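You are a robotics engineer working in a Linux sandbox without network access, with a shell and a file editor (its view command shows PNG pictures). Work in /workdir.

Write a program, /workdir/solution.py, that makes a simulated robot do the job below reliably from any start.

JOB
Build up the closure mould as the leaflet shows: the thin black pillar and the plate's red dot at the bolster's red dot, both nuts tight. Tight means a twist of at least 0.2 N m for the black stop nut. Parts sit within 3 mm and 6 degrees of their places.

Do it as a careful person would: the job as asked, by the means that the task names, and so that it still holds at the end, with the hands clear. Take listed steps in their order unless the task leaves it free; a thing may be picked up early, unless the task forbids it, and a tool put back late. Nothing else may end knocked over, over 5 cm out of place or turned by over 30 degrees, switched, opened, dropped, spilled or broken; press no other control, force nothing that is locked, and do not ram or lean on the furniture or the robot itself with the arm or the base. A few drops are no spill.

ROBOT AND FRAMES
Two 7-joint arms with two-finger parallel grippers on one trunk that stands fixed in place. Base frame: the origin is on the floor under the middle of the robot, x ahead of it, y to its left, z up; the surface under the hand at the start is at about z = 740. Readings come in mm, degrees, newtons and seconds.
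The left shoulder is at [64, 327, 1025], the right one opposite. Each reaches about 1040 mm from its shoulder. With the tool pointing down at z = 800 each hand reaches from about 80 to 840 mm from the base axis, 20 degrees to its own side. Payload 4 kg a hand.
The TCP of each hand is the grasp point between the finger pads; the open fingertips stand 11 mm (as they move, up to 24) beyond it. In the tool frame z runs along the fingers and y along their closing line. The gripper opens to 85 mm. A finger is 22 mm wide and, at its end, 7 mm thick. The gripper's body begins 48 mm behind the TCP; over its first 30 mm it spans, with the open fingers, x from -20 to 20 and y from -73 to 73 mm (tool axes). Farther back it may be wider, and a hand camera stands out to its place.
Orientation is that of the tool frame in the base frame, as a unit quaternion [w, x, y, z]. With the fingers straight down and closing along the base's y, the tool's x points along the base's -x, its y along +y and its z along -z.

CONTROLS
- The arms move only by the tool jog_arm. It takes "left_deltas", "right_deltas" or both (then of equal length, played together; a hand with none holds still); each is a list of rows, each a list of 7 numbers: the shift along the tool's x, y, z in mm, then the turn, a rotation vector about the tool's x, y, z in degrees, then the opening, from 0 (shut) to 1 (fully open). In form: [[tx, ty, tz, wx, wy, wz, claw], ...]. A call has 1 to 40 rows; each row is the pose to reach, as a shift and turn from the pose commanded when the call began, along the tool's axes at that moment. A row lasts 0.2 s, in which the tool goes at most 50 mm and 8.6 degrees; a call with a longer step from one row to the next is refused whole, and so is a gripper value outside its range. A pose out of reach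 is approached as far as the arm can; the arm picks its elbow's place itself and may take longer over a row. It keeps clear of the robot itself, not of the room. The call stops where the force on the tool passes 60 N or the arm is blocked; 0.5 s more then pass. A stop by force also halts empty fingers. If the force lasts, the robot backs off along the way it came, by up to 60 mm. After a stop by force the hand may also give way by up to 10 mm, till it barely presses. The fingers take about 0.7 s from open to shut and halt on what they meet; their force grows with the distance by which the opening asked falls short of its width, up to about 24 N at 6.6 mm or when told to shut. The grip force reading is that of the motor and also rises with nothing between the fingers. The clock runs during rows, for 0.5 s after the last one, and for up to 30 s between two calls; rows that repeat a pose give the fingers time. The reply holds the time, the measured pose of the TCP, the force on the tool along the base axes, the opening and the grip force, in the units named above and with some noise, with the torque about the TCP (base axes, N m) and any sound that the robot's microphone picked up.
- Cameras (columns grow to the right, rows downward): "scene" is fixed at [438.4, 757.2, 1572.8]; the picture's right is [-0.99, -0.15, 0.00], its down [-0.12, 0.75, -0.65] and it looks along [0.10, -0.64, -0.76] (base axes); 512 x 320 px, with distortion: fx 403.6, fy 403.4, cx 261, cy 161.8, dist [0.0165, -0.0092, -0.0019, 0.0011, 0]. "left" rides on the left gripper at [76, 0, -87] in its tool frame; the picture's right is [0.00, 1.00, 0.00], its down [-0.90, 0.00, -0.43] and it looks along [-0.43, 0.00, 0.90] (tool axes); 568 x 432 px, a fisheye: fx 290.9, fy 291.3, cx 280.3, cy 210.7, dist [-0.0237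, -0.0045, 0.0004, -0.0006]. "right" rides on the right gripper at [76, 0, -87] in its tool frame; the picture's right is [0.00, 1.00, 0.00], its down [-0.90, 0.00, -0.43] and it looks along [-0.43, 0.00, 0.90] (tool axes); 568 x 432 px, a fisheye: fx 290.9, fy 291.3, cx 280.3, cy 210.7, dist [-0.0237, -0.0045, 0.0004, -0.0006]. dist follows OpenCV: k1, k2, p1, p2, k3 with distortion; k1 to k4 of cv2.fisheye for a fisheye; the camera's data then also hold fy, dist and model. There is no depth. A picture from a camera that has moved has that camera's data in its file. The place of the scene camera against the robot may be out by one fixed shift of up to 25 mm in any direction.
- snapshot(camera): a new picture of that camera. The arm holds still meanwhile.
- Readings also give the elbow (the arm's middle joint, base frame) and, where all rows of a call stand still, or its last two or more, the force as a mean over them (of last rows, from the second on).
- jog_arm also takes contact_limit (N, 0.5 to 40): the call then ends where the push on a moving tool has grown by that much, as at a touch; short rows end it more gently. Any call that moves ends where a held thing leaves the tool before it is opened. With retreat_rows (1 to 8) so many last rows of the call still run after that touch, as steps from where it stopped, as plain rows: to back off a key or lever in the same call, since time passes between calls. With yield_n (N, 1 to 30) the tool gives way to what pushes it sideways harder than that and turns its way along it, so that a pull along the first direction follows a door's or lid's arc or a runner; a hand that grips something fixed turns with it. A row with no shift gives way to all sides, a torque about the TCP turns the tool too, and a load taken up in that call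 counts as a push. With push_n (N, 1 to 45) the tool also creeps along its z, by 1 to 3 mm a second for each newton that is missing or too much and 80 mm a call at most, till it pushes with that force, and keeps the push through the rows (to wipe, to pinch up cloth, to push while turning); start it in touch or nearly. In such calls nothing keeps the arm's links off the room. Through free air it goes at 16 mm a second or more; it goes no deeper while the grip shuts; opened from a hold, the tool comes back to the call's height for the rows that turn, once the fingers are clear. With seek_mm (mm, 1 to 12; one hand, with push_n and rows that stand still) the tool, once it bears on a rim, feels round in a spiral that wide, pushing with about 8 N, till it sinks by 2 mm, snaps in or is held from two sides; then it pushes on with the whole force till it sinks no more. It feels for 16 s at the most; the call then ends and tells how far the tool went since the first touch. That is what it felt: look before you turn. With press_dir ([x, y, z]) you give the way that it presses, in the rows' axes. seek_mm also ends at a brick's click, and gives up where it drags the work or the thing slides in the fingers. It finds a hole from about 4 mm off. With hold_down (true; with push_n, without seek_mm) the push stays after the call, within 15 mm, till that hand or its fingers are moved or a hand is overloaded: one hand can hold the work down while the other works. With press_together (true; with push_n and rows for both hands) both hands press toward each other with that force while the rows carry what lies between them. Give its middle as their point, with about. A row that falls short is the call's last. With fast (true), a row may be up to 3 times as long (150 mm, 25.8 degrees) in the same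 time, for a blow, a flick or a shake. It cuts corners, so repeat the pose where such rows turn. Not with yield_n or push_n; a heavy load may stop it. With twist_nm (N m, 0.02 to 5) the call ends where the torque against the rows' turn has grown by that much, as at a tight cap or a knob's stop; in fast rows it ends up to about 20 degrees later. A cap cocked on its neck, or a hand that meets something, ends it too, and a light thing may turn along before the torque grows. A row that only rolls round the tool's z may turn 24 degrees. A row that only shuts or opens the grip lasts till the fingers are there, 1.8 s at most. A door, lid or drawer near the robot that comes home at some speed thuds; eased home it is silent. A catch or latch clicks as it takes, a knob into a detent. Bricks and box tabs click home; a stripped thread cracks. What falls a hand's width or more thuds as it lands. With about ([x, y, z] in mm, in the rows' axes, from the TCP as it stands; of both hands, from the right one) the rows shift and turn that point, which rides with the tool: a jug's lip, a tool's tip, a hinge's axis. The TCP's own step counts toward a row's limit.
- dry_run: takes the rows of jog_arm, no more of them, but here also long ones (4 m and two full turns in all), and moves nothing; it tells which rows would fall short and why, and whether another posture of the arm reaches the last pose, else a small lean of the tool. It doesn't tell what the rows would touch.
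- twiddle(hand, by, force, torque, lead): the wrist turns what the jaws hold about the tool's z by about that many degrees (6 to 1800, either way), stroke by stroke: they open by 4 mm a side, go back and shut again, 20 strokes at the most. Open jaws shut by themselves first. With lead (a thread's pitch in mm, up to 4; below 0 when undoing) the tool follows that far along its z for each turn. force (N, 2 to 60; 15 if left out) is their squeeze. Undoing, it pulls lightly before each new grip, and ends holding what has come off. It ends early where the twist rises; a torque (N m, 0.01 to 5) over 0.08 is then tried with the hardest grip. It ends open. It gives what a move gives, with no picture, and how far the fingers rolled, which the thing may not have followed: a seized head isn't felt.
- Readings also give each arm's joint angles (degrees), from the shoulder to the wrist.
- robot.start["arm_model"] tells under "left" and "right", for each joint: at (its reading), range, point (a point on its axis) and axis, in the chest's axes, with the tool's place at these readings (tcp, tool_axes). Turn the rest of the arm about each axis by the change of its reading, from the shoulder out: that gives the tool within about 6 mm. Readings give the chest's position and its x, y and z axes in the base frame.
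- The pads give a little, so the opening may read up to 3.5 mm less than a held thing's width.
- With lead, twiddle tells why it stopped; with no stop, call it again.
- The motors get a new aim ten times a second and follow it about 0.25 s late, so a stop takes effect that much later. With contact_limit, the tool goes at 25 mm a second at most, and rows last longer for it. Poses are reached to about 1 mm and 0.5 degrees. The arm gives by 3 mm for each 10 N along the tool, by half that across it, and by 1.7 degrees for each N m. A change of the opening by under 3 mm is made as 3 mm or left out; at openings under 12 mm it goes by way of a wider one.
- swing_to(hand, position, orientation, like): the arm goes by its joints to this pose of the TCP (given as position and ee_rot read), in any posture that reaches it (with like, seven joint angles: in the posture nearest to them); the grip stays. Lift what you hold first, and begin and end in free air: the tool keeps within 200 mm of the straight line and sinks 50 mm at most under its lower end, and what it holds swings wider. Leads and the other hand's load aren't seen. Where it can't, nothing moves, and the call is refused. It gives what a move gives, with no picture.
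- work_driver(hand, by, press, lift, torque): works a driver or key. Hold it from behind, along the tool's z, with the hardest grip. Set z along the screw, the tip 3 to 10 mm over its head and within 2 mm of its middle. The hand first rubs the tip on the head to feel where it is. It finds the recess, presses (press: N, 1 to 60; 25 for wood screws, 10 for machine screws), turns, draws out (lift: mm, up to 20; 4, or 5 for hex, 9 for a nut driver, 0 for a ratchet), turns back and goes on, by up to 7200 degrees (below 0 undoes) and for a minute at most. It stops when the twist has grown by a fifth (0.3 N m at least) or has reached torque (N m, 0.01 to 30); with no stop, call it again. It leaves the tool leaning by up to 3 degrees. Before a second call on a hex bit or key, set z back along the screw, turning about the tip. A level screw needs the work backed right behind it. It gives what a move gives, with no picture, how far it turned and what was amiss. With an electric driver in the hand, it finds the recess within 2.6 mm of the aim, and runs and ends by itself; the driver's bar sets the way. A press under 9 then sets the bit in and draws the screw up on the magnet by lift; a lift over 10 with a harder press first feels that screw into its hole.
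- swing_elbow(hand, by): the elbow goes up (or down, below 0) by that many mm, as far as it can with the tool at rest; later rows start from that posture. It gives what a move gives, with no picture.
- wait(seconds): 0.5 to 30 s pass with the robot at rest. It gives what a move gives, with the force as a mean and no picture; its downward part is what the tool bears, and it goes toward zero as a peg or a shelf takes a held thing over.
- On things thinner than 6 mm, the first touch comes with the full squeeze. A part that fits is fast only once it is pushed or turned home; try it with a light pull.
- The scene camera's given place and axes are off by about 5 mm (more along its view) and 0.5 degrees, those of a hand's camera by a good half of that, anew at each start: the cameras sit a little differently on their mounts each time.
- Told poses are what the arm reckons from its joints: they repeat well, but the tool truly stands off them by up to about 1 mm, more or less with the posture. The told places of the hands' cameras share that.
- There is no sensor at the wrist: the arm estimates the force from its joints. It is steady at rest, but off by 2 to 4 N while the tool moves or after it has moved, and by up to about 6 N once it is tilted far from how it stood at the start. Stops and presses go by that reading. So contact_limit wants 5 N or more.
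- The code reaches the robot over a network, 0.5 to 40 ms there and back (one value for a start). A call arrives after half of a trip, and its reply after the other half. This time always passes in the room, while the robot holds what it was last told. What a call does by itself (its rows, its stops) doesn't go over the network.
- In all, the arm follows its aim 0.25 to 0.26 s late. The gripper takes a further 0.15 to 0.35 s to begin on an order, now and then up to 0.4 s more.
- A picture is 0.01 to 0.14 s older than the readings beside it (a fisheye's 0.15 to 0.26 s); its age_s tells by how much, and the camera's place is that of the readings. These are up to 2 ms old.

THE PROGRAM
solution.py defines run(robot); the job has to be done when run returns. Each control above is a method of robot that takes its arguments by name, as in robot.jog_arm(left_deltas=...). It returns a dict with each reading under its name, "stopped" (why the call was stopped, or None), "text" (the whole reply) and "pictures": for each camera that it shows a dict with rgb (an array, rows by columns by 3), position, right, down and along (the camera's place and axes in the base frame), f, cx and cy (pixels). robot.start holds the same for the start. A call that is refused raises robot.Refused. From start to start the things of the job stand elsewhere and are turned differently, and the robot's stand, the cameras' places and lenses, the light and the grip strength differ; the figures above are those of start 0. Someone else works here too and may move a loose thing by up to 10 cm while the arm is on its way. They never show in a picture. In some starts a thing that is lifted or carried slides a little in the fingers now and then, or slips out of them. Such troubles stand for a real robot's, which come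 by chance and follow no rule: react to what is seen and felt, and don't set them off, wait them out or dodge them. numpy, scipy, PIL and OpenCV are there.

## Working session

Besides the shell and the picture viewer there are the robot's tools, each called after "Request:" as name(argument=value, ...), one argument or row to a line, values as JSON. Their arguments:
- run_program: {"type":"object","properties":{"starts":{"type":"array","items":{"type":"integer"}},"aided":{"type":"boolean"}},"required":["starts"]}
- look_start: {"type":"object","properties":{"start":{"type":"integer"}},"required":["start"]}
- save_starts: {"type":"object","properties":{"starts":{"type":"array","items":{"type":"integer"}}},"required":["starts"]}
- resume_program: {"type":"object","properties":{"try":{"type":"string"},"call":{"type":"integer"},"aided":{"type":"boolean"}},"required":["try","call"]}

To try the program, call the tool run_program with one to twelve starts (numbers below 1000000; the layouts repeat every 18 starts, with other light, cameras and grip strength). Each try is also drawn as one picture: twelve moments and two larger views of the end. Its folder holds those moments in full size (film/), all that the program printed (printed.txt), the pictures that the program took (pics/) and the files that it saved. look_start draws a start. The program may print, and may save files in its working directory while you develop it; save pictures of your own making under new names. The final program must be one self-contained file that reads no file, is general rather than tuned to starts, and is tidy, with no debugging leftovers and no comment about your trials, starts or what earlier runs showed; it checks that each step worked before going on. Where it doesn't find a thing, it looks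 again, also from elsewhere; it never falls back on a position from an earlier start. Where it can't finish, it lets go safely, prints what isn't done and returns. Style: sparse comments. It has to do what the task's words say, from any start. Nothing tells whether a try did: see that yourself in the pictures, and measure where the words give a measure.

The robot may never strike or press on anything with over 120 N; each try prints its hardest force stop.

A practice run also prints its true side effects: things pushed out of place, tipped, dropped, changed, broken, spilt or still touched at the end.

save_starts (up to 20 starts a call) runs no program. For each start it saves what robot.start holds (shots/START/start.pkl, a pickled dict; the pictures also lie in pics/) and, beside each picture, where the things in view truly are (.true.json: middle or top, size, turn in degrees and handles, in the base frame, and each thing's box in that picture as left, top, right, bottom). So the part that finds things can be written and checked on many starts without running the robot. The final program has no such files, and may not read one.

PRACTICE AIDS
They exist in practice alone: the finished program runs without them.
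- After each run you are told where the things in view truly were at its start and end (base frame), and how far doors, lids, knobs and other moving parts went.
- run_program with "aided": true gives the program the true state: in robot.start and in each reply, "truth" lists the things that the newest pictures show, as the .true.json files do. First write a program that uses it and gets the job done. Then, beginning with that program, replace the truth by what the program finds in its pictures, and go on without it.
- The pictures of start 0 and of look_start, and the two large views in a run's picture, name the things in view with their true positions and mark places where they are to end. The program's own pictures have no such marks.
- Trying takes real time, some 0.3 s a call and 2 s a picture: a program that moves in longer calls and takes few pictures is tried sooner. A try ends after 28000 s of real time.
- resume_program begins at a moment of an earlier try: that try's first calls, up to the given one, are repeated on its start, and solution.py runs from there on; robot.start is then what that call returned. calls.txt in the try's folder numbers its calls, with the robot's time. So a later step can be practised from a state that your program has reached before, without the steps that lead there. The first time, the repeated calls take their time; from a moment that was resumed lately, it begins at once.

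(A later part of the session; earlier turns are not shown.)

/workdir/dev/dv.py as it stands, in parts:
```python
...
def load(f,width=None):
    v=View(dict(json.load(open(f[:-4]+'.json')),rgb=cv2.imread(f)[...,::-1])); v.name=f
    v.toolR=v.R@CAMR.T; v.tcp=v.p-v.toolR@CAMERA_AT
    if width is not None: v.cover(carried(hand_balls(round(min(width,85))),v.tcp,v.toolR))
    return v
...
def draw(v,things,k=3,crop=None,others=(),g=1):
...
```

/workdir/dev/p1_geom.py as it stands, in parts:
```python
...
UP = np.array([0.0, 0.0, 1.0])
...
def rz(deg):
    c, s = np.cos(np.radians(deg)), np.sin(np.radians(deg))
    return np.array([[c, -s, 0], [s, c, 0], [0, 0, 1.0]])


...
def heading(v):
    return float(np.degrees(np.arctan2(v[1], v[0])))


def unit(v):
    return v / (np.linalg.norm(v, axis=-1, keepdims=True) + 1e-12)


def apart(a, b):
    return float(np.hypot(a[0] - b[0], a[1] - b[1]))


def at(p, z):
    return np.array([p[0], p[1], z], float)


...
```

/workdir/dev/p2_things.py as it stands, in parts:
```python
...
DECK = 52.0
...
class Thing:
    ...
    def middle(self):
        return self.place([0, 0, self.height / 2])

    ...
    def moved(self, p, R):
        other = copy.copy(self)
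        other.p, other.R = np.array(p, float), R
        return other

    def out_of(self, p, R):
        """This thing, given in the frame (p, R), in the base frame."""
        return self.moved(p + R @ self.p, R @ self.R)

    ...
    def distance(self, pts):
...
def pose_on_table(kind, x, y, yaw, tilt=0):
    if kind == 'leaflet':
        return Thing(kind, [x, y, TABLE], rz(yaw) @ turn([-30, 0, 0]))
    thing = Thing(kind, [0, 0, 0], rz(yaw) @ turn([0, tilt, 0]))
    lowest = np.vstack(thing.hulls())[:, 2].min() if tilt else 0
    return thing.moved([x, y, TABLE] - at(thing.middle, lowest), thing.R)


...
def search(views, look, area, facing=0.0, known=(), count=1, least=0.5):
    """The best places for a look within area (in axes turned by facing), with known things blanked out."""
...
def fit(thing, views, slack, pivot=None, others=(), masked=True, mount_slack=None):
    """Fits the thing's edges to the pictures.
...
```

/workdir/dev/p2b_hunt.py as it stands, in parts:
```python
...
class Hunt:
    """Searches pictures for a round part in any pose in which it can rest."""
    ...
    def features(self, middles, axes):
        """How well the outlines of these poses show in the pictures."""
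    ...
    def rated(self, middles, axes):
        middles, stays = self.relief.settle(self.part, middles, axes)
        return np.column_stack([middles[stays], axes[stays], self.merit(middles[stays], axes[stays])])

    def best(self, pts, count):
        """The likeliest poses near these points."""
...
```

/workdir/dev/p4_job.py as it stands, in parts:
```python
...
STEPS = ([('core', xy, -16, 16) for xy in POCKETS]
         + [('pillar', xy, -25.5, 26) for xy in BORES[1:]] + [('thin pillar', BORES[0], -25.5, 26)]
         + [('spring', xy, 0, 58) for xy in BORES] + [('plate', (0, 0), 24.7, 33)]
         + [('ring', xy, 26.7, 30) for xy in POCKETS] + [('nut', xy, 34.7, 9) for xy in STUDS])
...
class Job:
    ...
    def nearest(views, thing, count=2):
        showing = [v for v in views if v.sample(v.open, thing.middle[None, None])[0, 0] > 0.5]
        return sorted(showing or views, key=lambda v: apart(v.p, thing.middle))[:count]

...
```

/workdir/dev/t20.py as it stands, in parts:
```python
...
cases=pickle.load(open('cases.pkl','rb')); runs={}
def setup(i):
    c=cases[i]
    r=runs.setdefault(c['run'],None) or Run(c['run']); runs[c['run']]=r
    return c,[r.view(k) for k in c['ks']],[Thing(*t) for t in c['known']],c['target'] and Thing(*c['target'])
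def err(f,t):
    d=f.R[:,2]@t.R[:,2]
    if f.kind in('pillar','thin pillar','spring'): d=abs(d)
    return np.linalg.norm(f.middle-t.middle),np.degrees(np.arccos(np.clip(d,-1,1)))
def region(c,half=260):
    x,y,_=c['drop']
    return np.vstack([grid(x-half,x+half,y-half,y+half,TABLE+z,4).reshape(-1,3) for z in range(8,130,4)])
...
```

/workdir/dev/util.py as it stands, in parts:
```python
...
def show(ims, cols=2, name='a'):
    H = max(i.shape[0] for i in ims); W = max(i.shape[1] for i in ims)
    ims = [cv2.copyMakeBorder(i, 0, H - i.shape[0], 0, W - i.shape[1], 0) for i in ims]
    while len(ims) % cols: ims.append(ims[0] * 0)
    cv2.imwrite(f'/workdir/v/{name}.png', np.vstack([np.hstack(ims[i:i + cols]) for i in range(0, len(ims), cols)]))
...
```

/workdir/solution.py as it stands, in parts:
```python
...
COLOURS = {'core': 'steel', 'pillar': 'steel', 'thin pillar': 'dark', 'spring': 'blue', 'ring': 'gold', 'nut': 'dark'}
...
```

```bash
cd /workdir/dev; sed -n 405,420p ../runs/009_start7/log.txt | cut -c1-250
cat > t22.py <<'E'
from t20 import *
def refine(thing, views, others, slack=4.0):
    spin = {'plate': 2, 'rack': 2, 'bolster': 2, 'core': 6}.get(thing.kind, 0 if thing.upright else 6)
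    lean = 0.5 * ('pillar' in thing.kind)
    return fit(thing, views, [slack, slack, 0.3, lean, lean, spin], others=others)[0]
def one(i):
    c,views,known,tg=setup(i); out=[]; rng=np.random.default_rng(i)
    mould=[t for t in known if t.kind=='bolster'][0]
    for t in known:
        if t.kind not in COLOURS or apart(t.middle,views[0].p)>330 or (not t.upright and t.kind!='nut'): continue
        others=[o for o in known if o is not t]
        vs=Job.nearest(views,t,3)
        on=mould.distance(t.middle)<40 and t.middle[2]>790
        out.append((t.kind,'deck' if on else 'true',refine(t,vs,others,2).share))
        for _ in range(5):
            f=t.moved(t.p+at(rng.normal(0,60,2),0),t.R)
            if not on and min(o.distance(f.middle) for o in known)>18:
                out.append((t.kind,'false',refine(f,vs,known,2).share)); break
    if apart(mould.p,views[0].p)<200:
        for kind,xy,z,e in STEPS[:8]:
            g=Thing(kind,[*xy,DECK+z]).out_of(mould.p,mould.R)
            if min(o.distance(g.middle+20*UP) for o in known+[tg] if o and o is not mould)>10:
                out.append((kind,'deck-false',refine(g,views,known,1).share))
    return out
if __name__=='__main__':
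    import multiprocessing as mp
    D=collections.defaultdict(list)
    with mp.Pool(2) as p:
        for o in p.imap(one,range(0,len(cases),2)):
            for k,tag,s in o: D[k,tag].append(s)
    for k in sorted(D): print(k,len(D[k]),np.percentile(D[k],[0,5,25,50,75,95,100]))
E
export OMP_NUM_THREADS=1 OPENBLAS_NUM_THREADS=1; time python t22.py
```

```text
[326 633s]     mv l 2  to [549.8 444.8 773.7] err [ 0.1 -0.   0.2] [-0.   0.1  0. ] F [ 0.2 -1.9  1.2] w 28.1 q [  9  50  37  95 -38  49  35] 
[327 635s]     mv l 6  to [549.9 444.8 823.7] err [ 0.  -0.5  0.5] [-0.   0.1 -0.1] F [-0.4 -1.3 -2.7] w 28.1 q [ 11  45  41  93 -34  55  33] 
[327 635s]   route [ 0.    0.    2.   43.71]
[328 639s]     mv l 18  to [740.2  96.6 910. ] err [-5.4  7.6 -2.4] [-0.2 -0.5  0.1] F [-2.8  0.7 -0.9] w 28.1 q [ 19  74  42   2 -41 104 -27] 
[328 639s]   off the route None
[329 640s]     mv l 10  to [ 734.8  104.2 1080. ] err [  -1.1    0.1 -161.6] [ 0.1 -0.3  0. ] F [-1.2 -1.5 -3.9] w 28.1 q [ 19  73  43   2 -42 105 -27] 
[330 646s]   route [ 0.    0.    2.   51.69]
[331 653s]     mv l 30  to [740.2  96.6 910. ] err [-9.4  4.5  0. ] [ 0.  -0.2  0.2] F [-0.7  0.6 -3.4] w 28.1 q [ 19  74 -12   2  12 104 -28] 
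[331 653s]   off the route None
[332 654s]     mv l 10  to [ 730.8  101.1 1080. ] err [  -0.9   -0.3 -159.6] [-0.2 -0.4 -0. ] F [-1.7 -0.4 -2.5] w 28.1 q [ 18  73 -11   3  11 104 -28] 
[333 659s]   route [ 0.    0.    2.   51.69]
[334 666s]     mv l 30  to [740.2  96.6 910. ] err [-6.5  9.3  1.2] [-0.1 -0.5  0.7] F [-1.4 -1.1 -2.3] w 28.1 q [ 18  74 -13   2  12 104 -28] 
[334 666s]   off the route None
[335 667s]     mv l 10  to [ 733.7  105.9 1080. ] err [  -1.     0.7 -157.2] [-0.2 -0.4 -0. ] F [-2.7 -0.3 -2.8] w 28.1 q [ 18  73 -13   2  12 104 -28] 
[336 672s] REAL DROP or stuck the left arm does not get to its place
[336 672s] LETGO nut mould [ 298.32  677.59 1059.7 ]
('core', 'deck') 75 [0.35 0.48 0.57 0.66 0.71 0.78 0.85]
('core', 'deck-false') 47 [0.12 0.13 0.18 0.2  0.22 0.25 0.3 ]
('core', 'false') 13 [0.   0.   0.03 0.05 0.07 0.14 0.14]
('core', 'true') 13 [0.45 0.49 0.54 0.6  0.64 0.73 0.78]
('nut', 'false') 19 [0.   0.   0.   0.03 0.06 0.13 0.15]
('nut', 'true') 19 [0.48 0.53 0.71 0.77 0.83 0.87 0.88]
('pillar', 'deck-false') 60 [0.05 0.06 0.08 0.1  0.12 0.18 0.2 ]
('pillar', 'false') 20 [0.   0.   0.   0.05 0.12 0.2  0.24]
('pillar', 'true') 20 [0.22 0.34 0.57 0.76 0.79 0.86 0.89]
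('ring', 'false') 67 [0.   0.   0.   0.01 0.04 0.08 0.12]
('ring', 'true') 69 [0.   0.57 0.64 0.7  0.77 0.83 0.86]
('spring', 'deck') 3 [0.46 0.47 0.53 0.6  0.63 0.65 0.65]
('spring', 'false') 51 [0.   0.   0.   0.01 0.05 0.12 0.24]
('spring', 'true') 51 [0.41 0.47 0.62 0.69 0.74 0.83 0.88]
('thin pillar', 'deck') 2 [0.53 0.54 0.57 0.6  0.64 0.67 0.68]
('thin pillar', 'deck-false') 21 [0.03 0.06 0.08 0.1  0.12 0.16 0.19]
('thin pillar', 'false') 11 [0.   0.   0.01 0.05 0.15 0.2  0.22]
('thin pillar', 'true') 11 [0.31 0.38 0.48 0.54 0.62 0.7  0.72]
real	0m18.114s
user	0m34.251s
sys	0m0.452s
```

```bash
cd /workdir/dev; cat > t23.py <<'E'
from t20 import *
import dv
def local(h,tg):
    rng=np.random.default_rng(0); n=1500
    m=tg.middle+rng.normal(0,1.2,(n,3)); a=unit(tg.R[:,2]+rng.normal(0,.03,(n,3))*(np.arange(n)%2)[:,None])
    P=h.rated(m,a)
    if len(P)==0: return None
    return P[P[:,6].argmax()]
def one(a):
    i,Wn=a; dv.W[:]=Wn
    c,views,known,tg=setup(i)
    if tg is None: return None
    h=Hunt(views,c['kind'],known); F=h.best(region(c),20)
    t=local(h,tg)
    if t is None: return None
    M=np.array([f.middle for f in F]); A=np.array([f.R[:,2] for f in F]); E=np.array([err(f,tg) for f in F])
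    return i,c['kind'],h.features(t[None,:3],t[None,3:6])[0],h.features(M,A),E
if __name__=='__main__':
    import multiprocessing as mp
    from scipy.optimize import minimize
    sel=[i for i,c in enumerate(cases) if COLOURS.get(c['kind'])=='steel' and c['target'] and i!=17]
    Wn=W.copy(); data=[]
    for it in range(4):
        with mp.Pool(2) as p: R=[r for r in p.map(one,[(i,Wn) for i in sel]) if r]
        print(it,Wn[0])
        for i,k,t,F,E in R:
            neg=(E[:,0]>12)|(E[:,1]>20); s=F@Wn[0]
            print('  ',i,k,'z%.0f'%Thing(*cases[i]['target']).middle[2],'true %.2f'%(t@Wn[0]),'bestneg %.2f'%s[neg].max(),'rank',np.flatnonzero(~neg)[:1],np.round(t,2) if it==0 else '')
            data.append((t,F[neg]))
        def loss(w): return sum(np.log1p(np.exp((F@w-t@w)*20).sum()) for t,F in data)/len(data)+0.15*((w-W[0])**2).sum()
        w=minimize(loss,Wn[0]).x; Wn=Wn.copy(); Wn[0]=w
E
export OMP_NUM_THREADS=1 OPENBLAS_NUM_THREADS=1; time python t23.py
```

```text
0 [ 1.   0.5  0.3 -0.3 -0.3  1.5  1.  -0.3]
   0 core z805 true 0.10 bestneg 0.14 rank [] [ 0.24  0.16 -0.03 -0.04  0.74  0.    0.    0.02]
   1 pillar z817 true 0.12 bestneg 0.22 rank [] [ 0.23  0.18 -0.04 -0.07  0.73  0.01  0.01  0.06]
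   2 pillar z788 true 0.34 bestneg 0.23 rank [0] [ 0.23  0.17 -0.01 -0.09  0.55  0.1   0.08  0.21]
   3 pillar z748 true 0.42 bestneg 0.28 rank [0] [ 0.41  0.25  0.04 -0.29  0.69 -0.    0.    0.02]
   15 core z828 true 0.20 bestneg 0.17 rank [0] [ 0.21  0.14  0.   -0.07  0.79  0.1   0.06  0.24]
   16 pillar z748 true 0.43 bestneg 0.37 rank [0] [ 0.39  0.23  0.12 -0.25  0.62  0.    0.    0.03]
   18 core z776 true 0.40 bestneg 0.13 rank [0] [ 0.26  0.21  0.1  -0.15  0.68  0.12  0.08  0.25]
   19 pillar z748 true 0.47 bestneg 0.34 rank [0] [ 0.4   0.25  0.16 -0.26  0.6   0.01  0.01  0.04]
   21 core z754 true 0.36 bestneg 0.22 rank [0] [ 0.36  0.25  0.03 -0.28  0.68 -0.    0.    0.03]
   32 core z754 true 0.40 bestneg 0.22 rank [0] [ 0.38  0.25  0.05 -0.3   0.71  0.    0.    0.03]
   33 pillar z747 true 0.37 bestneg 0.23 rank [] [ 0.36  0.2  -0.06 -0.23  0.54  0.02  0.03  0.13]
   34 pillar z812 true 0.34 bestneg 0.23 rank [0] [ 0.29  0.19 -0.06 -0.18  0.72  0.09  0.06  0.2 ]
   35 pillar z800 true 0.20 bestneg 0.24 rank [8] [ 0.33  0.16 -0.01 -0.01  0.65 -0.    0.    0.02]
   47 core z828 true 0.06 bestneg 0.17 rank [] [ 0.19  0.1  -0.01 -0.    0.82  0.07  0.04  0.23]
   48 pillar z799 true 0.13 bestneg 0.24 rank [] [ 0.27  0.15 -0.01 -0.05  0.74 -0.    0.    0.03]
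   49 pillar z748 true 0.32 bestneg 0.25 rank [0] [ 0.32  0.19  0.05 -0.18  0.52 -0.    0.    0.01]
   50 core z753 true 0.40 bestneg 0.21 rank [0] [ 0.38  0.26  0.12 -0.28  0.74  0.    0.    0.03]
   51 pillar z800 true 0.13 bestneg 0.24 rank [] [ 0.26  0.16 -0.02 -0.06  0.73  0.    0.    0.03]
   53 core z829 true 0.12 bestneg 0.18 rank [16] [ 0.17  0.13 -0.01 -0.09  0.75  0.07  0.04  0.22]
1 [ 1.04  0.67  0.03 -0.39  0.38  1.69  1.16  0.25]
   0 core z805 true 0.68 bestneg 0.67 rank [0] 
   1 pillar z817 true 0.71 bestneg 0.83 rank [8] 
   2 pillar z788 true 0.91 bestneg 0.80 rank [0] 
   3 pillar z748 true 0.99 bestneg 0.88 rank [0] 
   15 core z828 true 0.94 bestneg 0.77 rank [0] 
   16 pillar z748 true 0.92 bestneg 0.85 rank [0] 
   18 core z776 true 1.07 bestneg 0.83 rank [0] 
   19 pillar z748 true 0.95 bestneg 0.85 rank [0] 
   21 core z754 true 0.92 bestneg 0.76 rank [0] 
   32 core z754 true 0.98 bestneg 0.78 rank [0] 
   33 pillar z747 true 0.91 bestneg 0.71 rank [] 
   34 pillar z812 true 1.05 bestneg 0.92 rank [0] 
   35 pillar z800 true 0.71 bestneg 0.72 rank [1] 
   47 core z828 true 0.80 bestneg 0.68 rank [0] 
   48 pillar z799 true 0.69 bestneg 0.69 rank [0] 
   49 pillar z748 true 0.75 bestneg 0.76 rank [0] 
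   50 core z753 true 0.98 bestneg 0.77 rank [0] 
   51 pillar z800 true 0.70 bestneg 0.84 rank [] 
   53 core z829 true 0.81 bestneg 0.78 rank [0] 
2 [ 1.19  0.72  0.33 -0.17  0.38  1.69  1.14 -0.02]
   0 core z805 true 0.70 bestneg 0.62 rank [0] 
   1 pillar z817 true 0.71 bestneg 0.71 rank [0] 
   2 pillar z788 true 0.87 bestneg 0.75 rank [0] 
   3 pillar z748 true 1.00 bestneg 0.85 rank [0] 
   15 core z828 true 0.90 bestneg 0.70 rank [0] 
   16 pillar z748 true 0.95 bestneg 0.87 rank [0] 
   18 core z776 true 1.05 bestneg 0.76 rank [0] 
   19 pillar z748 true 1.00 bestneg 0.86 rank [0] 
   21 core z754 true 0.92 bestneg 0.74 rank [0] 
   32 core z754 true 0.99 bestneg 0.77 rank [0] 
   33 pillar z747 true 0.87 bestneg 0.64 rank [] 
   34 pillar z812 true 0.99 bestneg 0.80 rank [0] 
   35 pillar z800 true 0.75 bestneg 0.66 rank [0] 
   47 core z828 true 0.76 bestneg 0.64 rank [0] 
   48 pillar z799 true 0.72 bestneg 0.71 rank [0] 
   49 pillar z748 true 0.77 bestneg 0.70 rank [0] 
   50 core z753 true 1.02 bestneg 0.79 rank [0] 
   51 pillar z800 true 0.72 bestneg 0.90 rank [] 
   53 core z829 true 0.76 bestneg 0.75 rank [0] 
3 [ 1.24  0.73  0.3  -0.2   0.35  1.7   1.16 -0.01]
   0 core z805 true 0.69 bestneg 0.62 rank [0] 
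   1 pillar z817 true 0.70 bestneg 0.70 rank [0] 
   2 pillar z788 true 0.87 bestneg 0.76 rank [0] 
   3 pillar z748 true 1.01 bestneg 0.79 rank [0] 
   15 core z828 true 0.89 bestneg 0.70 rank [0] 
   16 pillar z748 true 0.96 bestneg 0.86 rank [0] 
   18 core z776 true 1.05 bestneg 0.75 rank [0] 
   19 pillar z748 true 1.01 bestneg 0.86 rank [0] 
   21 core z754 true 0.93 bestneg 0.74 rank [0] 
   32 core z754 true 0.99 bestneg 0.77 rank [0] 
   33 pillar z747 true 0.88 bestneg 0.64 rank [] 
   34 pillar z812 true 1.00 bestneg 0.79 rank [0] 
   35 pillar z800 true 0.75 bestneg 0.68 rank [0] 
   47 core z828 true 0.75 bestneg 0.62 rank [0] 
   48 pillar z799 true 0.71 bestneg 0.71 rank [0] 
   49 pillar z748 true 0.77 bestneg 0.70 rank [0] 
   50 core z753 true 1.02 bestneg 0.78 rank [0] 
   51 pillar z800 true 0.72 bestneg 0.91 rank [] 
   53 core z829 true 0.75 bestneg 0.75 rank [0] 
real	3m48.204s
user	6m46.860s
sys	0m24.627s
```

```bash
cd /workdir/dev; sed -i 's/^W = np.array.*/W = np.array([[1.2, 0.7, 0.3, -0.2, 0.35, 1.7, 1.15, 0], [0.5, 0.3, 1, -1, -0.4, 0.3, 0, 0]])/' p2b_hunt.py
cat > t24.py <<'E'
from t20 import *
def polish(f,views,known):
    best=None
    for spin in (0,30,60) if f.kind=='core' else (0,):
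        g=f.moved(f.p,f.R@rz(spin))
        g=fit(g,views,[2,2,3,100/f.size,100/f.size,10*(f.kind=='core')],(g.middle,g.R),known)[0]
        if best is None or g.share>best.share: best=g
    return best
def one(i):
    c,views,known,tg=setup(i)
    t0=time.time(); h=Hunt(views,c['kind'],known); F=h.best(region(c),8)
    G=[polish(f,views,known) for f in F]
    G.sort(key=lambda g:-g.score-g.share)
    pickle.dump([(g.kind,g.p,g.R,g.score,g.share) for g in G],open(f'/tmp/h{i}.pkl','wb'))
    if tg is None: return f"{i} {c['kind']} NONE "+' '.join('%.2f+%.2f'%(f.score,f.share) for f in G[:4])
    return f"{i} {c['kind']} z{tg.middle[2]:.0f} t{np.degrees(np.arccos(tg.R[2,2])):.0f} | "+' '.join('%.2f+%.2f:%.0f/%.0f'%(f.score,f.share,*err(f,tg)) for f in G[:4])+f' {time.time()-t0:.0f}s'
if __name__=='__main__':
    import multiprocessing as mp
    sel=[int(a) for a in sys.argv[1:]] or [i for i,c in enumerate(cases) if c['kind']!='plate']
    with mp.Pool(2) as p:
        for l in p.imap(one,sel):
            if l: print(l,flush=True)
E
export OMP_NUM_THREADS=1 OPENBLAS_NUM_THREADS=1; time python t24.py
```

```text
0 core z805 t96 | 0.68+0.61:1/2 0.60+0.41:3/169 0.58+0.38:9/28 0.55+0.42:12/175 8s
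1 pillar z817 t64 | 0.69+0.73:1/1 0.67+0.65:1/2 0.59+0.54:14/3 0.63+0.44:150/64 7s
2 pillar z788 t0 | 0.87+0.65:1/0 0.83+0.59:2/2 0.69+0.66:1/1 0.73+0.54:225/90 6s
3 pillar z748 t90 | 1.00+0.55:2/4 0.87+0.55:3/5 0.99+0.42:3/2 0.84+0.55:2/4 6s
4 thin pillar z834 t0 | 0.53+0.74:1/0 0.54+0.68:1/1 0.25+0.56:162/86 0.23+0.56:154/81 4s
5 spring z752 t0 | 0.97+0.73:2/0 0.97+0.73:0/0 0.77+0.37:1/84 0.76+0.37:1/82 3s
6 spring z753 t0 | 0.97+0.67:2/1 0.97+0.67:0/0 0.77+0.39:2/82 0.76+0.38:1/85 2s
7 spring z753 t90 | 0.80+0.66:2/14 0.80+0.66:1/14 0.83+0.62:1/6 0.82+0.57:3/6 3s
8 spring z753 t180 | 0.85+0.79:1/2 0.86+0.77:2/3 0.67+0.51:2/85 0.67+0.45:3/60 3s
9 ring z748 t0 | 0.93+0.77:0/3 0.89+0.56:1/11 0.90+0.52:2/14 0.82+0.53:14/174 3s
10 ring z748 t180 | 0.93+0.64:3/9 0.87+0.47:2/173 0.50+0.48:7/40 0.62+0.37:3/157 2s
11 ring NONE 0.40+0.85 0.35+0.78 0.35+0.76 0.40+0.67
12 ring z748 t0 | 0.94+0.76:0/3 0.90+0.59:2/15 0.89+0.57:2/13 0.93+0.53:3/17 2s
13 nut NONE 0.68+0.61 0.65+0.54 0.49+0.50 0.34+0.62
15 core z828 t0 | 0.88+0.56:0/1 0.74+0.56:0/0 0.68+0.41:3/176 0.60+0.32:2/174 7s
16 pillar z748 t90 | 1.05+0.41:5/11 1.04+0.33:5/10 0.96+0.39:6/11 0.91+0.37:7/12 6s
17 pillar z812 t0 | 0.96+0.53:1/1 0.96+0.46:1/1 0.91+0.38:278/90 0.93+0.35:278/90 6s
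18 core z776 t0 | 1.05+0.49:0/0 0.67+0.48:0/1 0.69+0.41:3/4 0.73+0.34:5/175 7s
19 pillar z748 t90 | 1.00+0.41:7/8 1.00+0.36:6/8 0.91+0.35:6/7 0.84+0.35:14/9 6s
20 thin pillar z834 t0 | 0.54+0.45:1/1 0.50+0.42:0/1 0.21+0.45:118/80 0.21+0.38:124/84 6s
21 core z754 t93 | 0.93+0.46:2/8 0.73+0.40:2/8 0.65+0.47:3/8 0.72+0.23:2/171 8s
22 spring z753 t0 | 0.97+0.73:3/1 0.96+0.74:1/1 0.76+0.41:1/82 0.77+0.39:1/84 2s
23 spring z753 t90 | 0.88+0.57:2/2 0.88+0.56:1/2 0.80+0.42:2/19 0.77+0.40:1/32 2s
24 spring z805 t0 | 0.83+0.60:2/3 0.85+0.53:0/1 0.66+0.38:1/81 0.66+0.35:1/82 3s
25 spring z752 t0 | 0.96+0.68:0/2 0.95+0.66:2/2 0.74+0.38:2/85 0.74+0.37:1/89 3s
26 ring z748 t0 | 0.93+0.75:0/2 0.91+0.72:1/6 0.89+0.65:2/9 0.92+0.55:2/17 3s
27 ring z748 t0 | 0.96+0.78:0/1 0.92+0.61:1/9 0.92+0.52:3/18 0.89+0.54:2/16 3s
28 ring z803 t140 | 0.59+0.44:2/10 0.50+0.52:4/35 0.52+0.49:2/43 0.51+0.44:8/156 3s
29 nut NONE 0.63+0.58 0.43+0.45 0.37+0.33 0.26+0.24
30 nut NONE 0.55+0.55 0.40+0.44 0.23+0.52 0.27+0.43
32 core z754 t93 | 0.97+0.62:0/0 0.71+0.60:0/1 0.66+0.40:10/9 0.69+0.33:6/3 9s
33 pillar z747 t90 | 0.58+0.45:364/11 0.59+0.44:399/10 0.61+0.41:396/84 0.61+0.35:394/9 7s
34 pillar z812 t0 | 0.98+0.77:0/0 0.95+0.76:2/0 0.72+0.47:6/6 0.79+0.31:13/0 7s
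35 pillar z800 t90 | 0.73+0.67:0/0 0.72+0.68:0/0 0.63+0.71:1/1 0.64+0.55:76/87 7s
36 thin pillar z808 t76 | 0.50+0.72:0/0 0.49+0.69:0/0 0.30+0.72:0/0 0.31+0.68:0/0 4s
37 spring z752 t0 | 0.98+0.71:2/2 0.98+0.66:0/1 0.77+0.41:1/86 0.76+0.41:1/82 3s
38 spring z752 t0 | 0.82+0.66:1/3 0.82+0.59:2/2 0.61+0.43:2/86 0.61+0.40:2/68 3s
39 spring z753 t90 | 0.50+0.57:1/6 0.50+0.56:1/11 0.50+0.54:2/7 0.50+0.54:2/11 3s
40 ring z748 t0 | 0.79+0.81:0/2 0.77+0.79:1/7 0.76+0.78:1/6 0.73+0.80:1/6 3s
41 ring z747 t0 | 0.91+0.82:0/2 0.86+0.78:1/6 0.86+0.77:1/4 0.84+0.71:1/7 3s
42 ring z748 t180 | 0.78+0.70:0/5 0.74+0.44:5/174 0.55+0.53:6/38 0.59+0.45:4/157 3s
43 ring z747 t0 | 0.76+0.72:0/1 0.72+0.66:13/171 0.68+0.65:1/7 0.69+0.63:1/12 3s
44 nut NONE 0.79+0.84 0.35+0.77 0.25+0.80 0.46+0.49
45 nut NONE 0.01+0.26 0.02+0.24 0.01+0.24 0.01+0.23
47 core z828 t0 | 0.75+0.52:0/1 0.61+0.43:3/177 0.54+0.31:13/8 0.55+0.25:210/90 9s
48 pillar z799 t90 | 0.70+0.54:2/5 0.71+0.49:3/7 0.69+0.50:1/19 0.69+0.40:2/20 7s
49 pillar z748 t90 | 0.84+0.54:1/5 0.68+0.62:12/9 0.83+0.46:2/3 0.69+0.49:11/5 7s
50 core z753 t93 | 1.02+0.49:2/4 0.78+0.50:2/3 0.76+0.28:4/173 0.68+0.31:13/8 9s
51 pillar z800 t90 | 0.85+0.43:23/16 0.83+0.43:24/18 0.82+0.41:25/20 0.87+0.34:20/2 7s
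52 thin pillar z799 t90 | 0.51+0.68:1/3 0.49+0.70:1/3 0.37+0.67:1/1 0.34+0.68:1/2 6s
53 core z829 t0 | 0.75+0.61:0/1 0.71+0.36:53/112 0.74+0.32:59/57 0.69+0.32:59/99 8s
54 spring z751 t0 | 0.98+0.72:2/2 0.98+0.68:0/2 0.75+0.40:2/87 0.76+0.38:1/83 2s
55 spring z751 t0 | 0.97+0.67:1/1 0.98+0.62:1/1 0.75+0.43:0/86 0.75+0.41:1/86 3s
56 spring NONE 0.24+0.83 0.29+0.69 0.24+0.73 0.22+0.60
57 spring z752 t90 | 0.82+0.57:3/7 0.82+0.57:1/8 0.71+0.47:1/15 0.69+0.42:3/15 3s
58 ring z747 t0 | 0.62+0.79:0/1 0.52+0.69:1/8 0.52+0.65:1/9 0.52+0.61:1/10 2s
59 ring z748 t180 | 0.80+0.54:1/1 0.43+0.78:8/2 0.61+0.56:7/177 0.35+0.50:3/159 2s
60 ring z747 t0 | 0.83+0.72:1/3 0.69+0.61:8/143 0.76+0.52:4/16 0.78+0.44:7/171 2s
61 ring z757 t90 | 0.55+0.56:3/11 0.43+0.54:9/175 0.35+0.48:8/150 0.36+0.28:5/108 2s
62 nut NONE 0.74+0.69 0.21+0.45 0.30+0.35 0.25+0.39
63 nut NONE 0.61+0.61 0.56+0.62 0.38+0.45 0.30+0.34
real	2m27.288s
user	4m37.183s
sys	0m12.412s
```

```bash
cd /workdir/dev; cat > t25.py <<'E'
from t20 import *
ims=[]
for i in map(int,sys.argv[1:]):
    c,views,known,tg=setup(i)
    G=[Thing(*g[:3]) for g in pickle.load(open(f'/tmp/h{i}.pkl','rb'))]
    for v in views: ims.append(draw(v,[G[0]]+([tg] if tg else []),k=3,crop=60,g=.8))
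show(ims,4)
E
python t25.py 16 19 21 51
```

```text
(no output)
```

View /workdir/v/a.png

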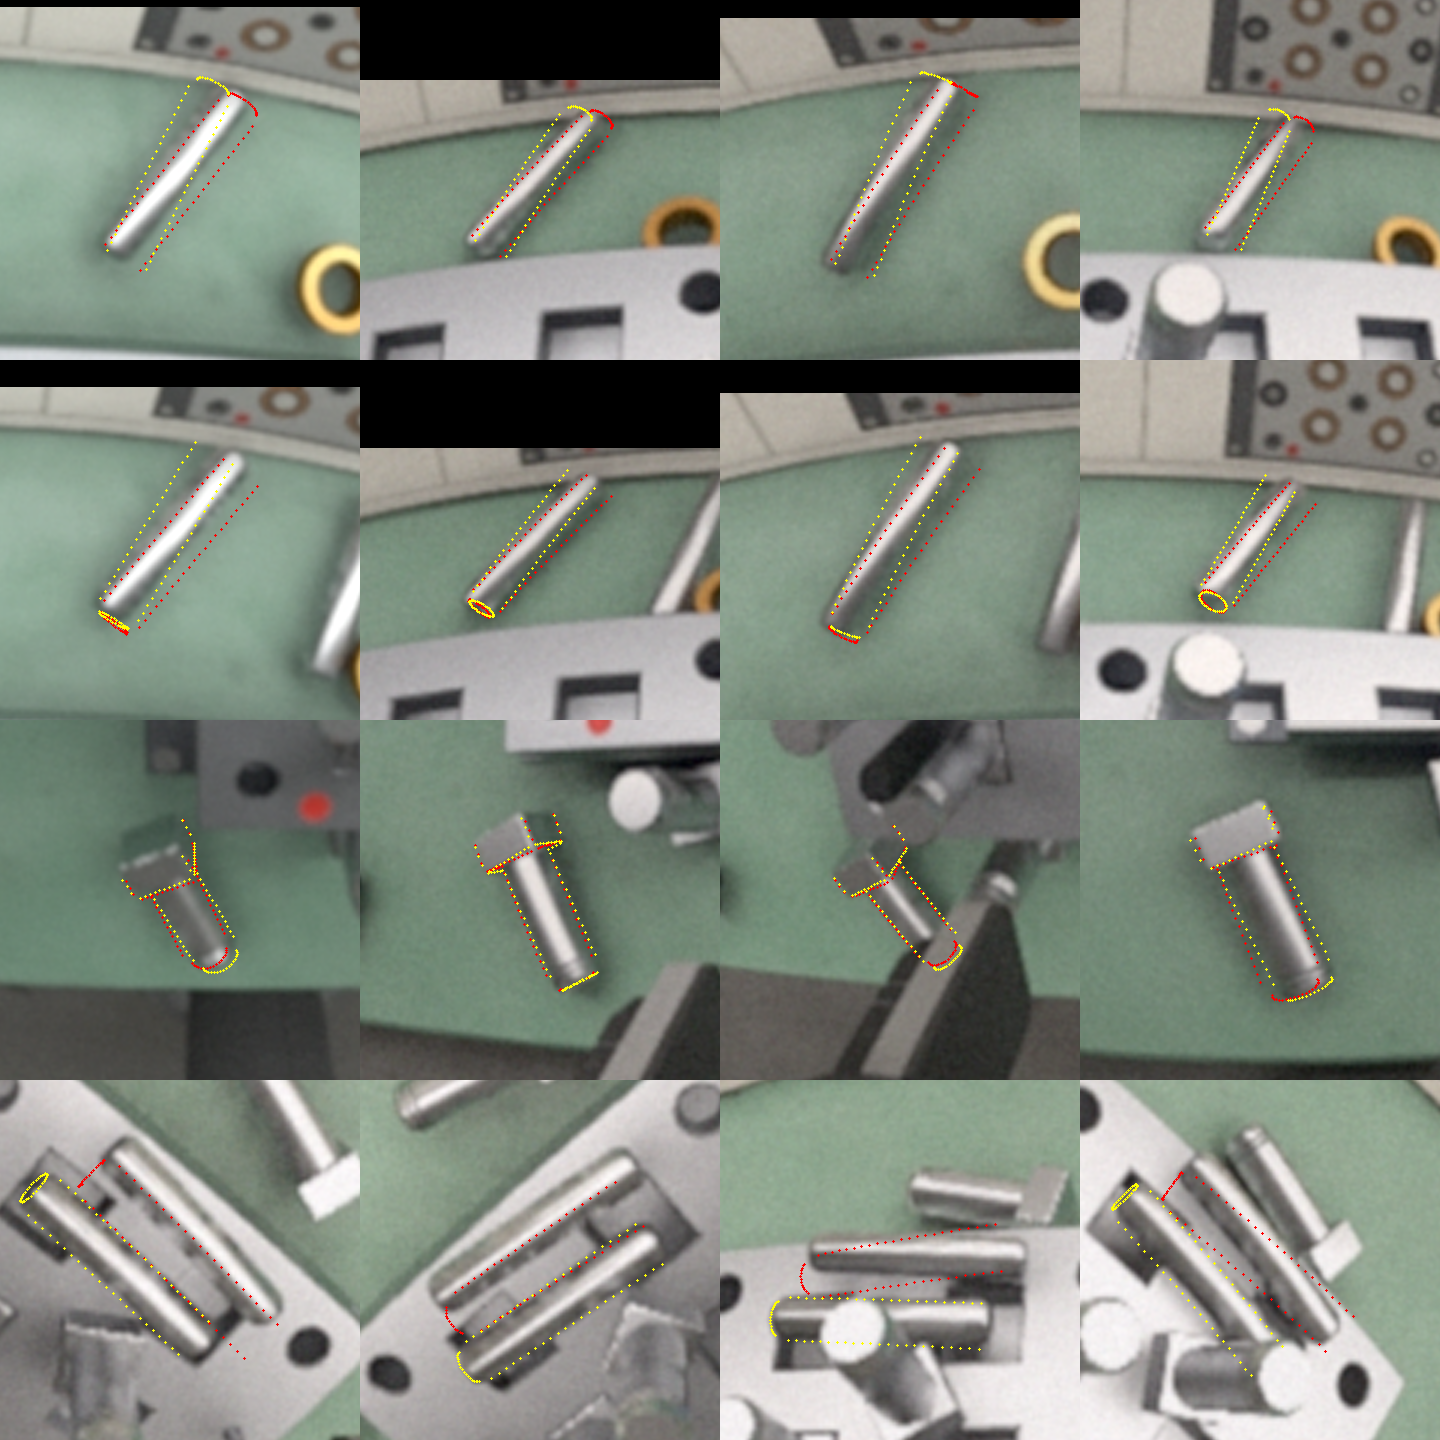

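```bash
cd /workdir/dev; cat > t26.py <<'E'
from t20 import *
def tinted(v):
    w=copy.copy(v); w.rgb=300*(v.rgb+10)/(v.rgb+10).mean(2,keepdims=True); return w
ims=[]
for i in map(int,sys.argv[1:]):
    c,views,known,tg=setup(i)
    G=[Thing(*g[:3]) for g in pickle.load(open(f'/tmp/h{i}.pkl','rb'))]
    g=G[0]; g=pose_on_table(g.kind,*g.middle[:2],heading(g.R[:,2]),93 if g.kind=='core' else 90)
    tv=[tinted(v) for v in views]
    a=fit(g,tv,[4,4,.3,0,0,6],others=known)[0]
    one=[fit(a,[v],[3,3,.3,0,0,6],others=known)[0] for v in tv]
    print(i,a.share,a.middle-tg.middle,heading(a.R[:,2])-heading(g.R[:,2]),[(round(o.share,2),*np.round(err(o,a),1).tolist()) for o in one])
    for v in views[:2]: ims.append(draw(v,[a],k=3,crop=55,g=.8))
show(ims,4)
E
python t26.py 3 16 19 21 32 49 50 16
```

```text
3 0.3445692883895131 [2.17 1.86 0.3 ] 0.5425753584823383 [(0.55, 2.6, 5.5), (0.56, 2.8, 4.5), (0.57, 1.7, 5.0), (0.42, 3.6, 2.6)]
16 0.31746031746031744 [ 0.69 -0.33  0.08] 1.9008373492980368 [(0.33, 2.3, 2.1), (0.53, 1.7, 2.5), (0.22, 1.0, 2.3), (0.42, 2.0, 0.2)]
19 0.24584717607973422 [-1.1  -0.83 -0.22] 1.5389511966531018 [(0.42, 3.0, 3.2), (0.4, 0.7, 0.7), (0.4, 4.1, 1.4), (0.49, 2.6, 0.2)]
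21 0.3356643356643357 [-0.94  1.3  -1.1 ] 1.5924364660476442 [(0.42, 3.3, 3.2), (0.47, 1.9, 1.0), (0.63, 1.0, 0.2), (0.37, 1.1, 0.2)]
32 0.37349397590361444 [ 0.42  1.17 -0.97] 1.2187535106839995 [(0.49, 1.7, 2.9), (0.42, 0.4, 0.1), (0.51, 1.0, 0.6), (0.39, 0.8, 3.3)]
49 0.33098591549295775 [6.25 2.37 0.39] -0.970543612610058 [(0.38, 0.3, 0.1), (0.37, 0.4, 0.3), (0.39, 1.1, 1.9), (0.46, 3.2, 2.0)]
50 0.3620178041543027 [ 0.21  0.39 -0.29] -0.05236784305066067 [(0.42, 1.9, 1.9), (0.55, 0.5, 0.9), (0.41, 2.3, 3.7), (0.47, 1.3, 0.0)]
16 0.31746031746031744 [ 0.69 -0.33  0.08] 1.9008373492980368 [(0.33, 2.3, 2.1), (0.53, 1.7, 2.5), (0.22, 1.0, 2.3), (0.42, 2.0, 0.2)]
```

View /workdir/v/a.png

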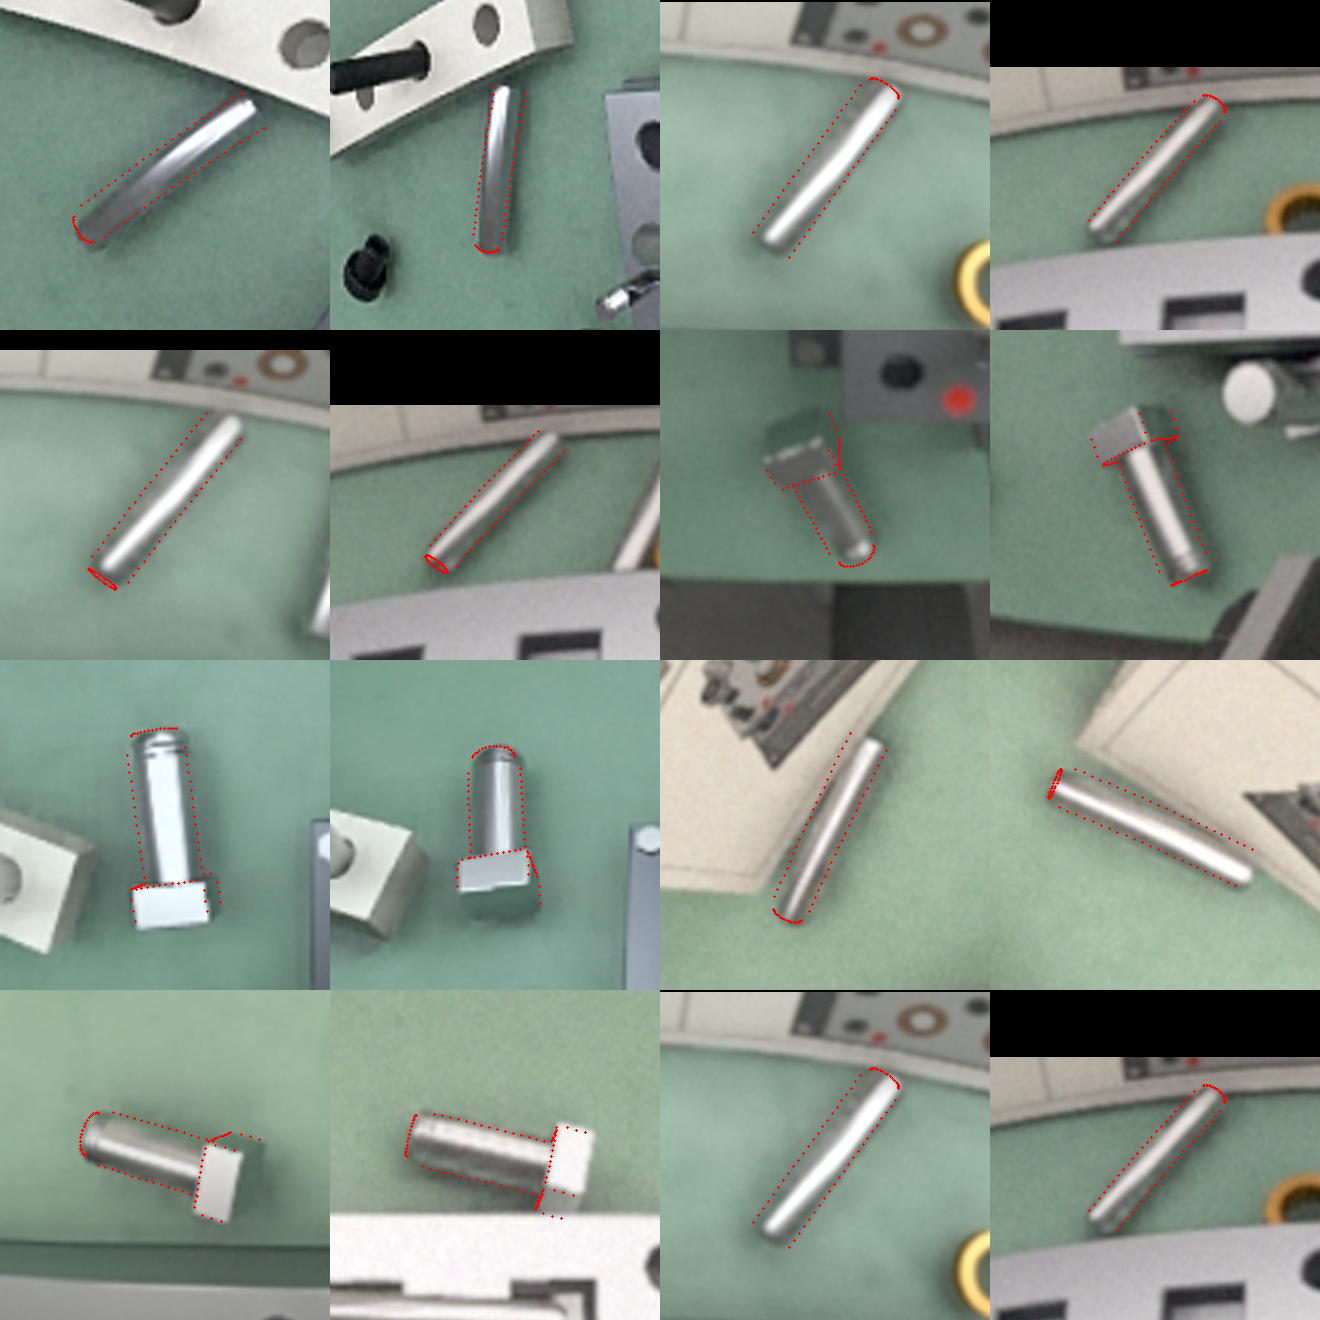

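```bash
cd /workdir; grep -h -E '  found' runs/00[789]*/log.txt | sed -E 's/\([-0-9]+,[-0-9]+\)//g' | cut -d']' -f2 | sort | head -40; echo; grep -h -E '  seen ' runs/00[789]*/log.txt | python3 -c "
import sys,re,collections
D=collections.defaultdict(list)
for l in sys.stdin:
    m=re.search(r'seen ([a-z ]+) \[(.*?)\] ([0-9.]+)',l); D[m[1]].append(float(m[3]))
for k in D: print(k,sorted(D[k])[:8],len(D[k]))"; grep -h -E 'searched' runs/00[789]*/log.txt; grep -h -E '  in hand ' runs/00[789]*/log.txt | cut -d']' -f2- | sort | awk 'NR%4==0' | cut -c1-110;  grep -h -E 'calibrated' runs/00[6789]*/log.txt | cut -c1-150; python3 -c "
import pickle; s=pickle.load(open('shots/0/start.pkl','rb')); print(s['arm_model']['left']['range'])"
```

```text
   found core 0.51/0.33 0.50/0.32 0.53/0.00
   found core 0.51/0.36 0.50/0.32 0.47/0.11 0.49/0.04
   found core 0.51/0.36 0.51/0.33 0.48/0.12 0.51/0.07
   found core 0.53/0.14 0.52/0.04
   found core 0.54/0.17
   found core 0.54/0.17
   found core 0.54/0.19 0.54/0.06
   found core 0.55/0.17 0.50/0.17
   found core 0.55/0.17 0.50/0.19
   found core 0.75/0.84 0.75/0.78 0.80/0.71 0.70/0.64 0.59/0.28 0.57/0.23
   found core 0.76/0.79 0.81/0.70 0.78/0.71 0.75/0.69 0.51/0.35 0.50/0.31 0.49/0.03
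   found core 0.79/0.73 0.76/0.69 0.76/0.51 0.65/0.58 0.54/0.24 0.62/0.11
   found core 0.80/0.68 0.73/0.64 0.78/0.56 0.76/0.48 0.46/0.11
   found core 0.80/0.74 0.71/0.71 0.67/0.63 0.62/0.38 0.52/0.28 0.62/0.00 0.50/0.00
   found core 0.82/0.65 0.73/0.76 0.77/0.68 0.70/0.60 0.46/0.18 0.45/0.20 0.43/0.05 0.40/0.00
   found core 0.82/0.72 0.79/0.75 0.72/0.77 0.78/0.57 0.40/0.23
   found core 0.83/0.80 0.78/0.81 0.82/0.67 0.77/0.67 0.44/0.34 0.50/0.16 0.46/0.16
   found nut 0.71/0.50 0.68/0.43 0.63/0.35 0.69/0.24 0.64/0.17
   found nut 0.74/0.87 0.73/0.82
   found nut 0.75/0.80
   found nut 0.75/0.85 0.76/0.74
   found nut 0.76/0.77 0.73/0.71
   found nut 0.76/0.86 0.76/0.72
   found nut 0.76/0.86 0.77/0.64
   found nut 0.77/0.72 0.74/0.66
   found nut 0.77/0.74 0.81/0.48
   found nut 0.77/0.82 0.77/0.79
   found nut 0.77/0.83 0.76/0.72
   found nut 0.78/0.79 0.82/0.58
   found nut 0.79/0.60 0.71/0.57 0.66/0.22
   found nut 0.79/0.67 0.80/0.44
   found nut 0.80/0.66 0.82/0.49
   found nut 0.80/0.75 0.69/0.78
   found nut 0.83/0.84 0.73/0.74
   found ring 0.79/0.60 0.80/0.44 0.73/0.55 0.68/0.51
   found ring 0.83/0.95 0.94/0.75 0.83/0.86 0.82/0.79
   found ring 0.86/0.95 0.88/0.72 0.84/0.74 0.85/0.70
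   found ring 0.90/0.77 0.85/0.80 0.84/0.71 0.85/0.64
   found ring 0.92/0.85 0.98/0.76 0.97/0.73 0.93/0.77
   found ring 0.93/0.65 0.73/0.71 0.68/0.73 0.67/0.71

core [0.0, 0.0, 0.0, 0.31, 0.32, 0.4, 0.44, 0.45] 35
pillar [0.39, 0.56, 0.57, 0.61, 0.61, 0.63, 0.63, 0.64] 22
thin pillar [0.42, 0.54, 0.56, 0.63, 0.65] 5
spring [0.0, 0.0, 0.52, 0.54, 0.55, 0.56, 0.57, 0.59] 23
plate [0.65, 0.65, 0.77, 0.78, 0.79] 5
ring [0.0, 0.5, 0.53, 0.54, 0.57, 0.6, 0.63, 0.68] 21
nut [0.66, 0.69, 0.71, 0.74, 0.78, 0.78, 0.8, 0.81] 11
[88 213s]   searched core [ 12.55 -48.7    0.03] 0.6 0.22
[202 379s]   searched spring [-15.96 -61.42  -0.04] 0.99 0.72
[38 112s]   searched core [ 1.26  0.28 -0.04] 0.85 0.36
[61 158s]   searched core [0.02 0.26 0.14] 0.8 0.48
[291 616s]   searched ring [-40.24 -40.29  -0.07] 0.92 0.63
[201 410s]   searched spring [92.91  6.07 -0.04] 0.98 0.76
   in hand core [ 0.82  0.13 -0.65] [ 0.13 -0.17  0.1 ] 0.63 true err [-1.9  1.  -0.8]
   in hand core [ 1.34 -0.76  0.74] [-0.04 -0.25  0.64] 0.73 true err [-0.9  0.7  0.6]
   in hand core [-0.24  0.6  -0.44] [ 0.09 -0.27 -1.34] 0.24 true err [ 0.2 -2.1 21.1]
   in hand core [-0.53  0.33  0.51] [ 0.01  0.1  -0.22] 0.65 true err [-0.4 -0.8  0.8]
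   in hand core [0.5  0.81 0.79] [-0.06  0.51  0.02] 0.54 true err [-1.4 -0.1  0.8]
   in hand nut [ 0.87 -0.6  -0.95] [ 0.01 -0.09 -0.  ] 0.75 true err 
   in hand pillar [ 0.   -0.34 -1.1 ] [-0.1   0.35 -0.  ] 0.62 true err [-1.8  1.8 -1.2]
   in hand pillar [-0.23  0.45  0.11] [ 0.01  0.07 -0.  ] 0.67 true err [-2.4 -0.2  0.7]
   in hand plate [-0.63  0.84  0.32] [0.17 0.19 0.18] 0.58 true err 
   in hand ring [0.59 0.58 0.03] [-0.02 -0.05 -0.  ] 0.52 true err [-0.9  1.   0.1]
   in hand spring [ 1.21 -0.09 -0.68] [-0.04 -0.25 -0.  ] 0.68 true err [-2.9 -1.4 -1.2]
[29 88s] calibrated right [ 2.19  2.38  1.19 -0.17  0.36  0.04] [540.41  20.31 739.99] -89.84 0.76
[36 107s] calibrated left [-1.66  2.82  0.23 -0.25 -0.22  0.03] [539.29  21.4  739.96] -89.88 0.75
[29 69s] calibrated right [ 2.2  -0.48 -2.13  0.07 -0.11 -0.28] [689.59 -29.82 739.97] -89.9 0.77
[36 88s] calibrated left [ 0.27 -0.51 -0.41  0.02 -0.27 -0.11] [689.5  -31.77 739.96] -90.3 0.83
[28 66s] calibrated right [-0.47  0.35  2.22  0.15 -0.05  0.02] [ 465.79 -509.38  740.04] -134.98 0.7
[29 78s] calibrated right [ 2.45  2.56  1.15 -0.13  0.31 -0.01] [540.49  20.38 740.  ] -89.81 0.71
[36 97s] calibrated left [-1.73  2.85  0.02 -0.22 -0.19  0.01] [539.17  21.42 739.98] -89.83 0.77
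[29 74s] calibrated right [ 0.77  1.14 -4.64  0.09 -0.01 -0.13] [639.43  69.31 739.9 ] -89.9 0.71
[36 93s] calibrated left [ 1.9  -0.65 10.87  0.01  0.14 -0.05] [640.81  67.69 740.1 ] -90.29 0.79
[29 73s] calibrated right [ 1.06  2.82  0.01 -0.2   0.04 -0.05] [638.25 -30.51 739.98] -89.8 0.7
[36 92s] calibrated left [ 0.27  0.58 -2.47  0.15  0.02 -0.02] [639.17 -30.97 739.93] -90.34 0.67
[29 76s] calibrated right [-0.18  1.9   2.18  0.05 -0.13 -0.07] [590.47  70.25 740.03] -90.25 0.77
[36 95s] calibrated left [ 0.59  2.24 -6.51  0.28  0.08  0.04] [590.46  70.36 739.89] -89.71 0.7
[29 67s] calibrated right [-1.37  0.2   1.24  0.16  0.13 -0.02] [691.2   20.06 740.02] -89.77 0.8
[36 86s] calibrated left [-1.31  1.06 -1.06  0.02  0.1   0.15] [689.19  20.31 740.  ] -90.06 0.84
[[-175.0, 175.0], [-126.0, 126.0], [-175.0, 175.0], [2.0, 145.0], [-175.0, 175.0], [-117.0, 117.0], [-175.0, 175.0]]
```

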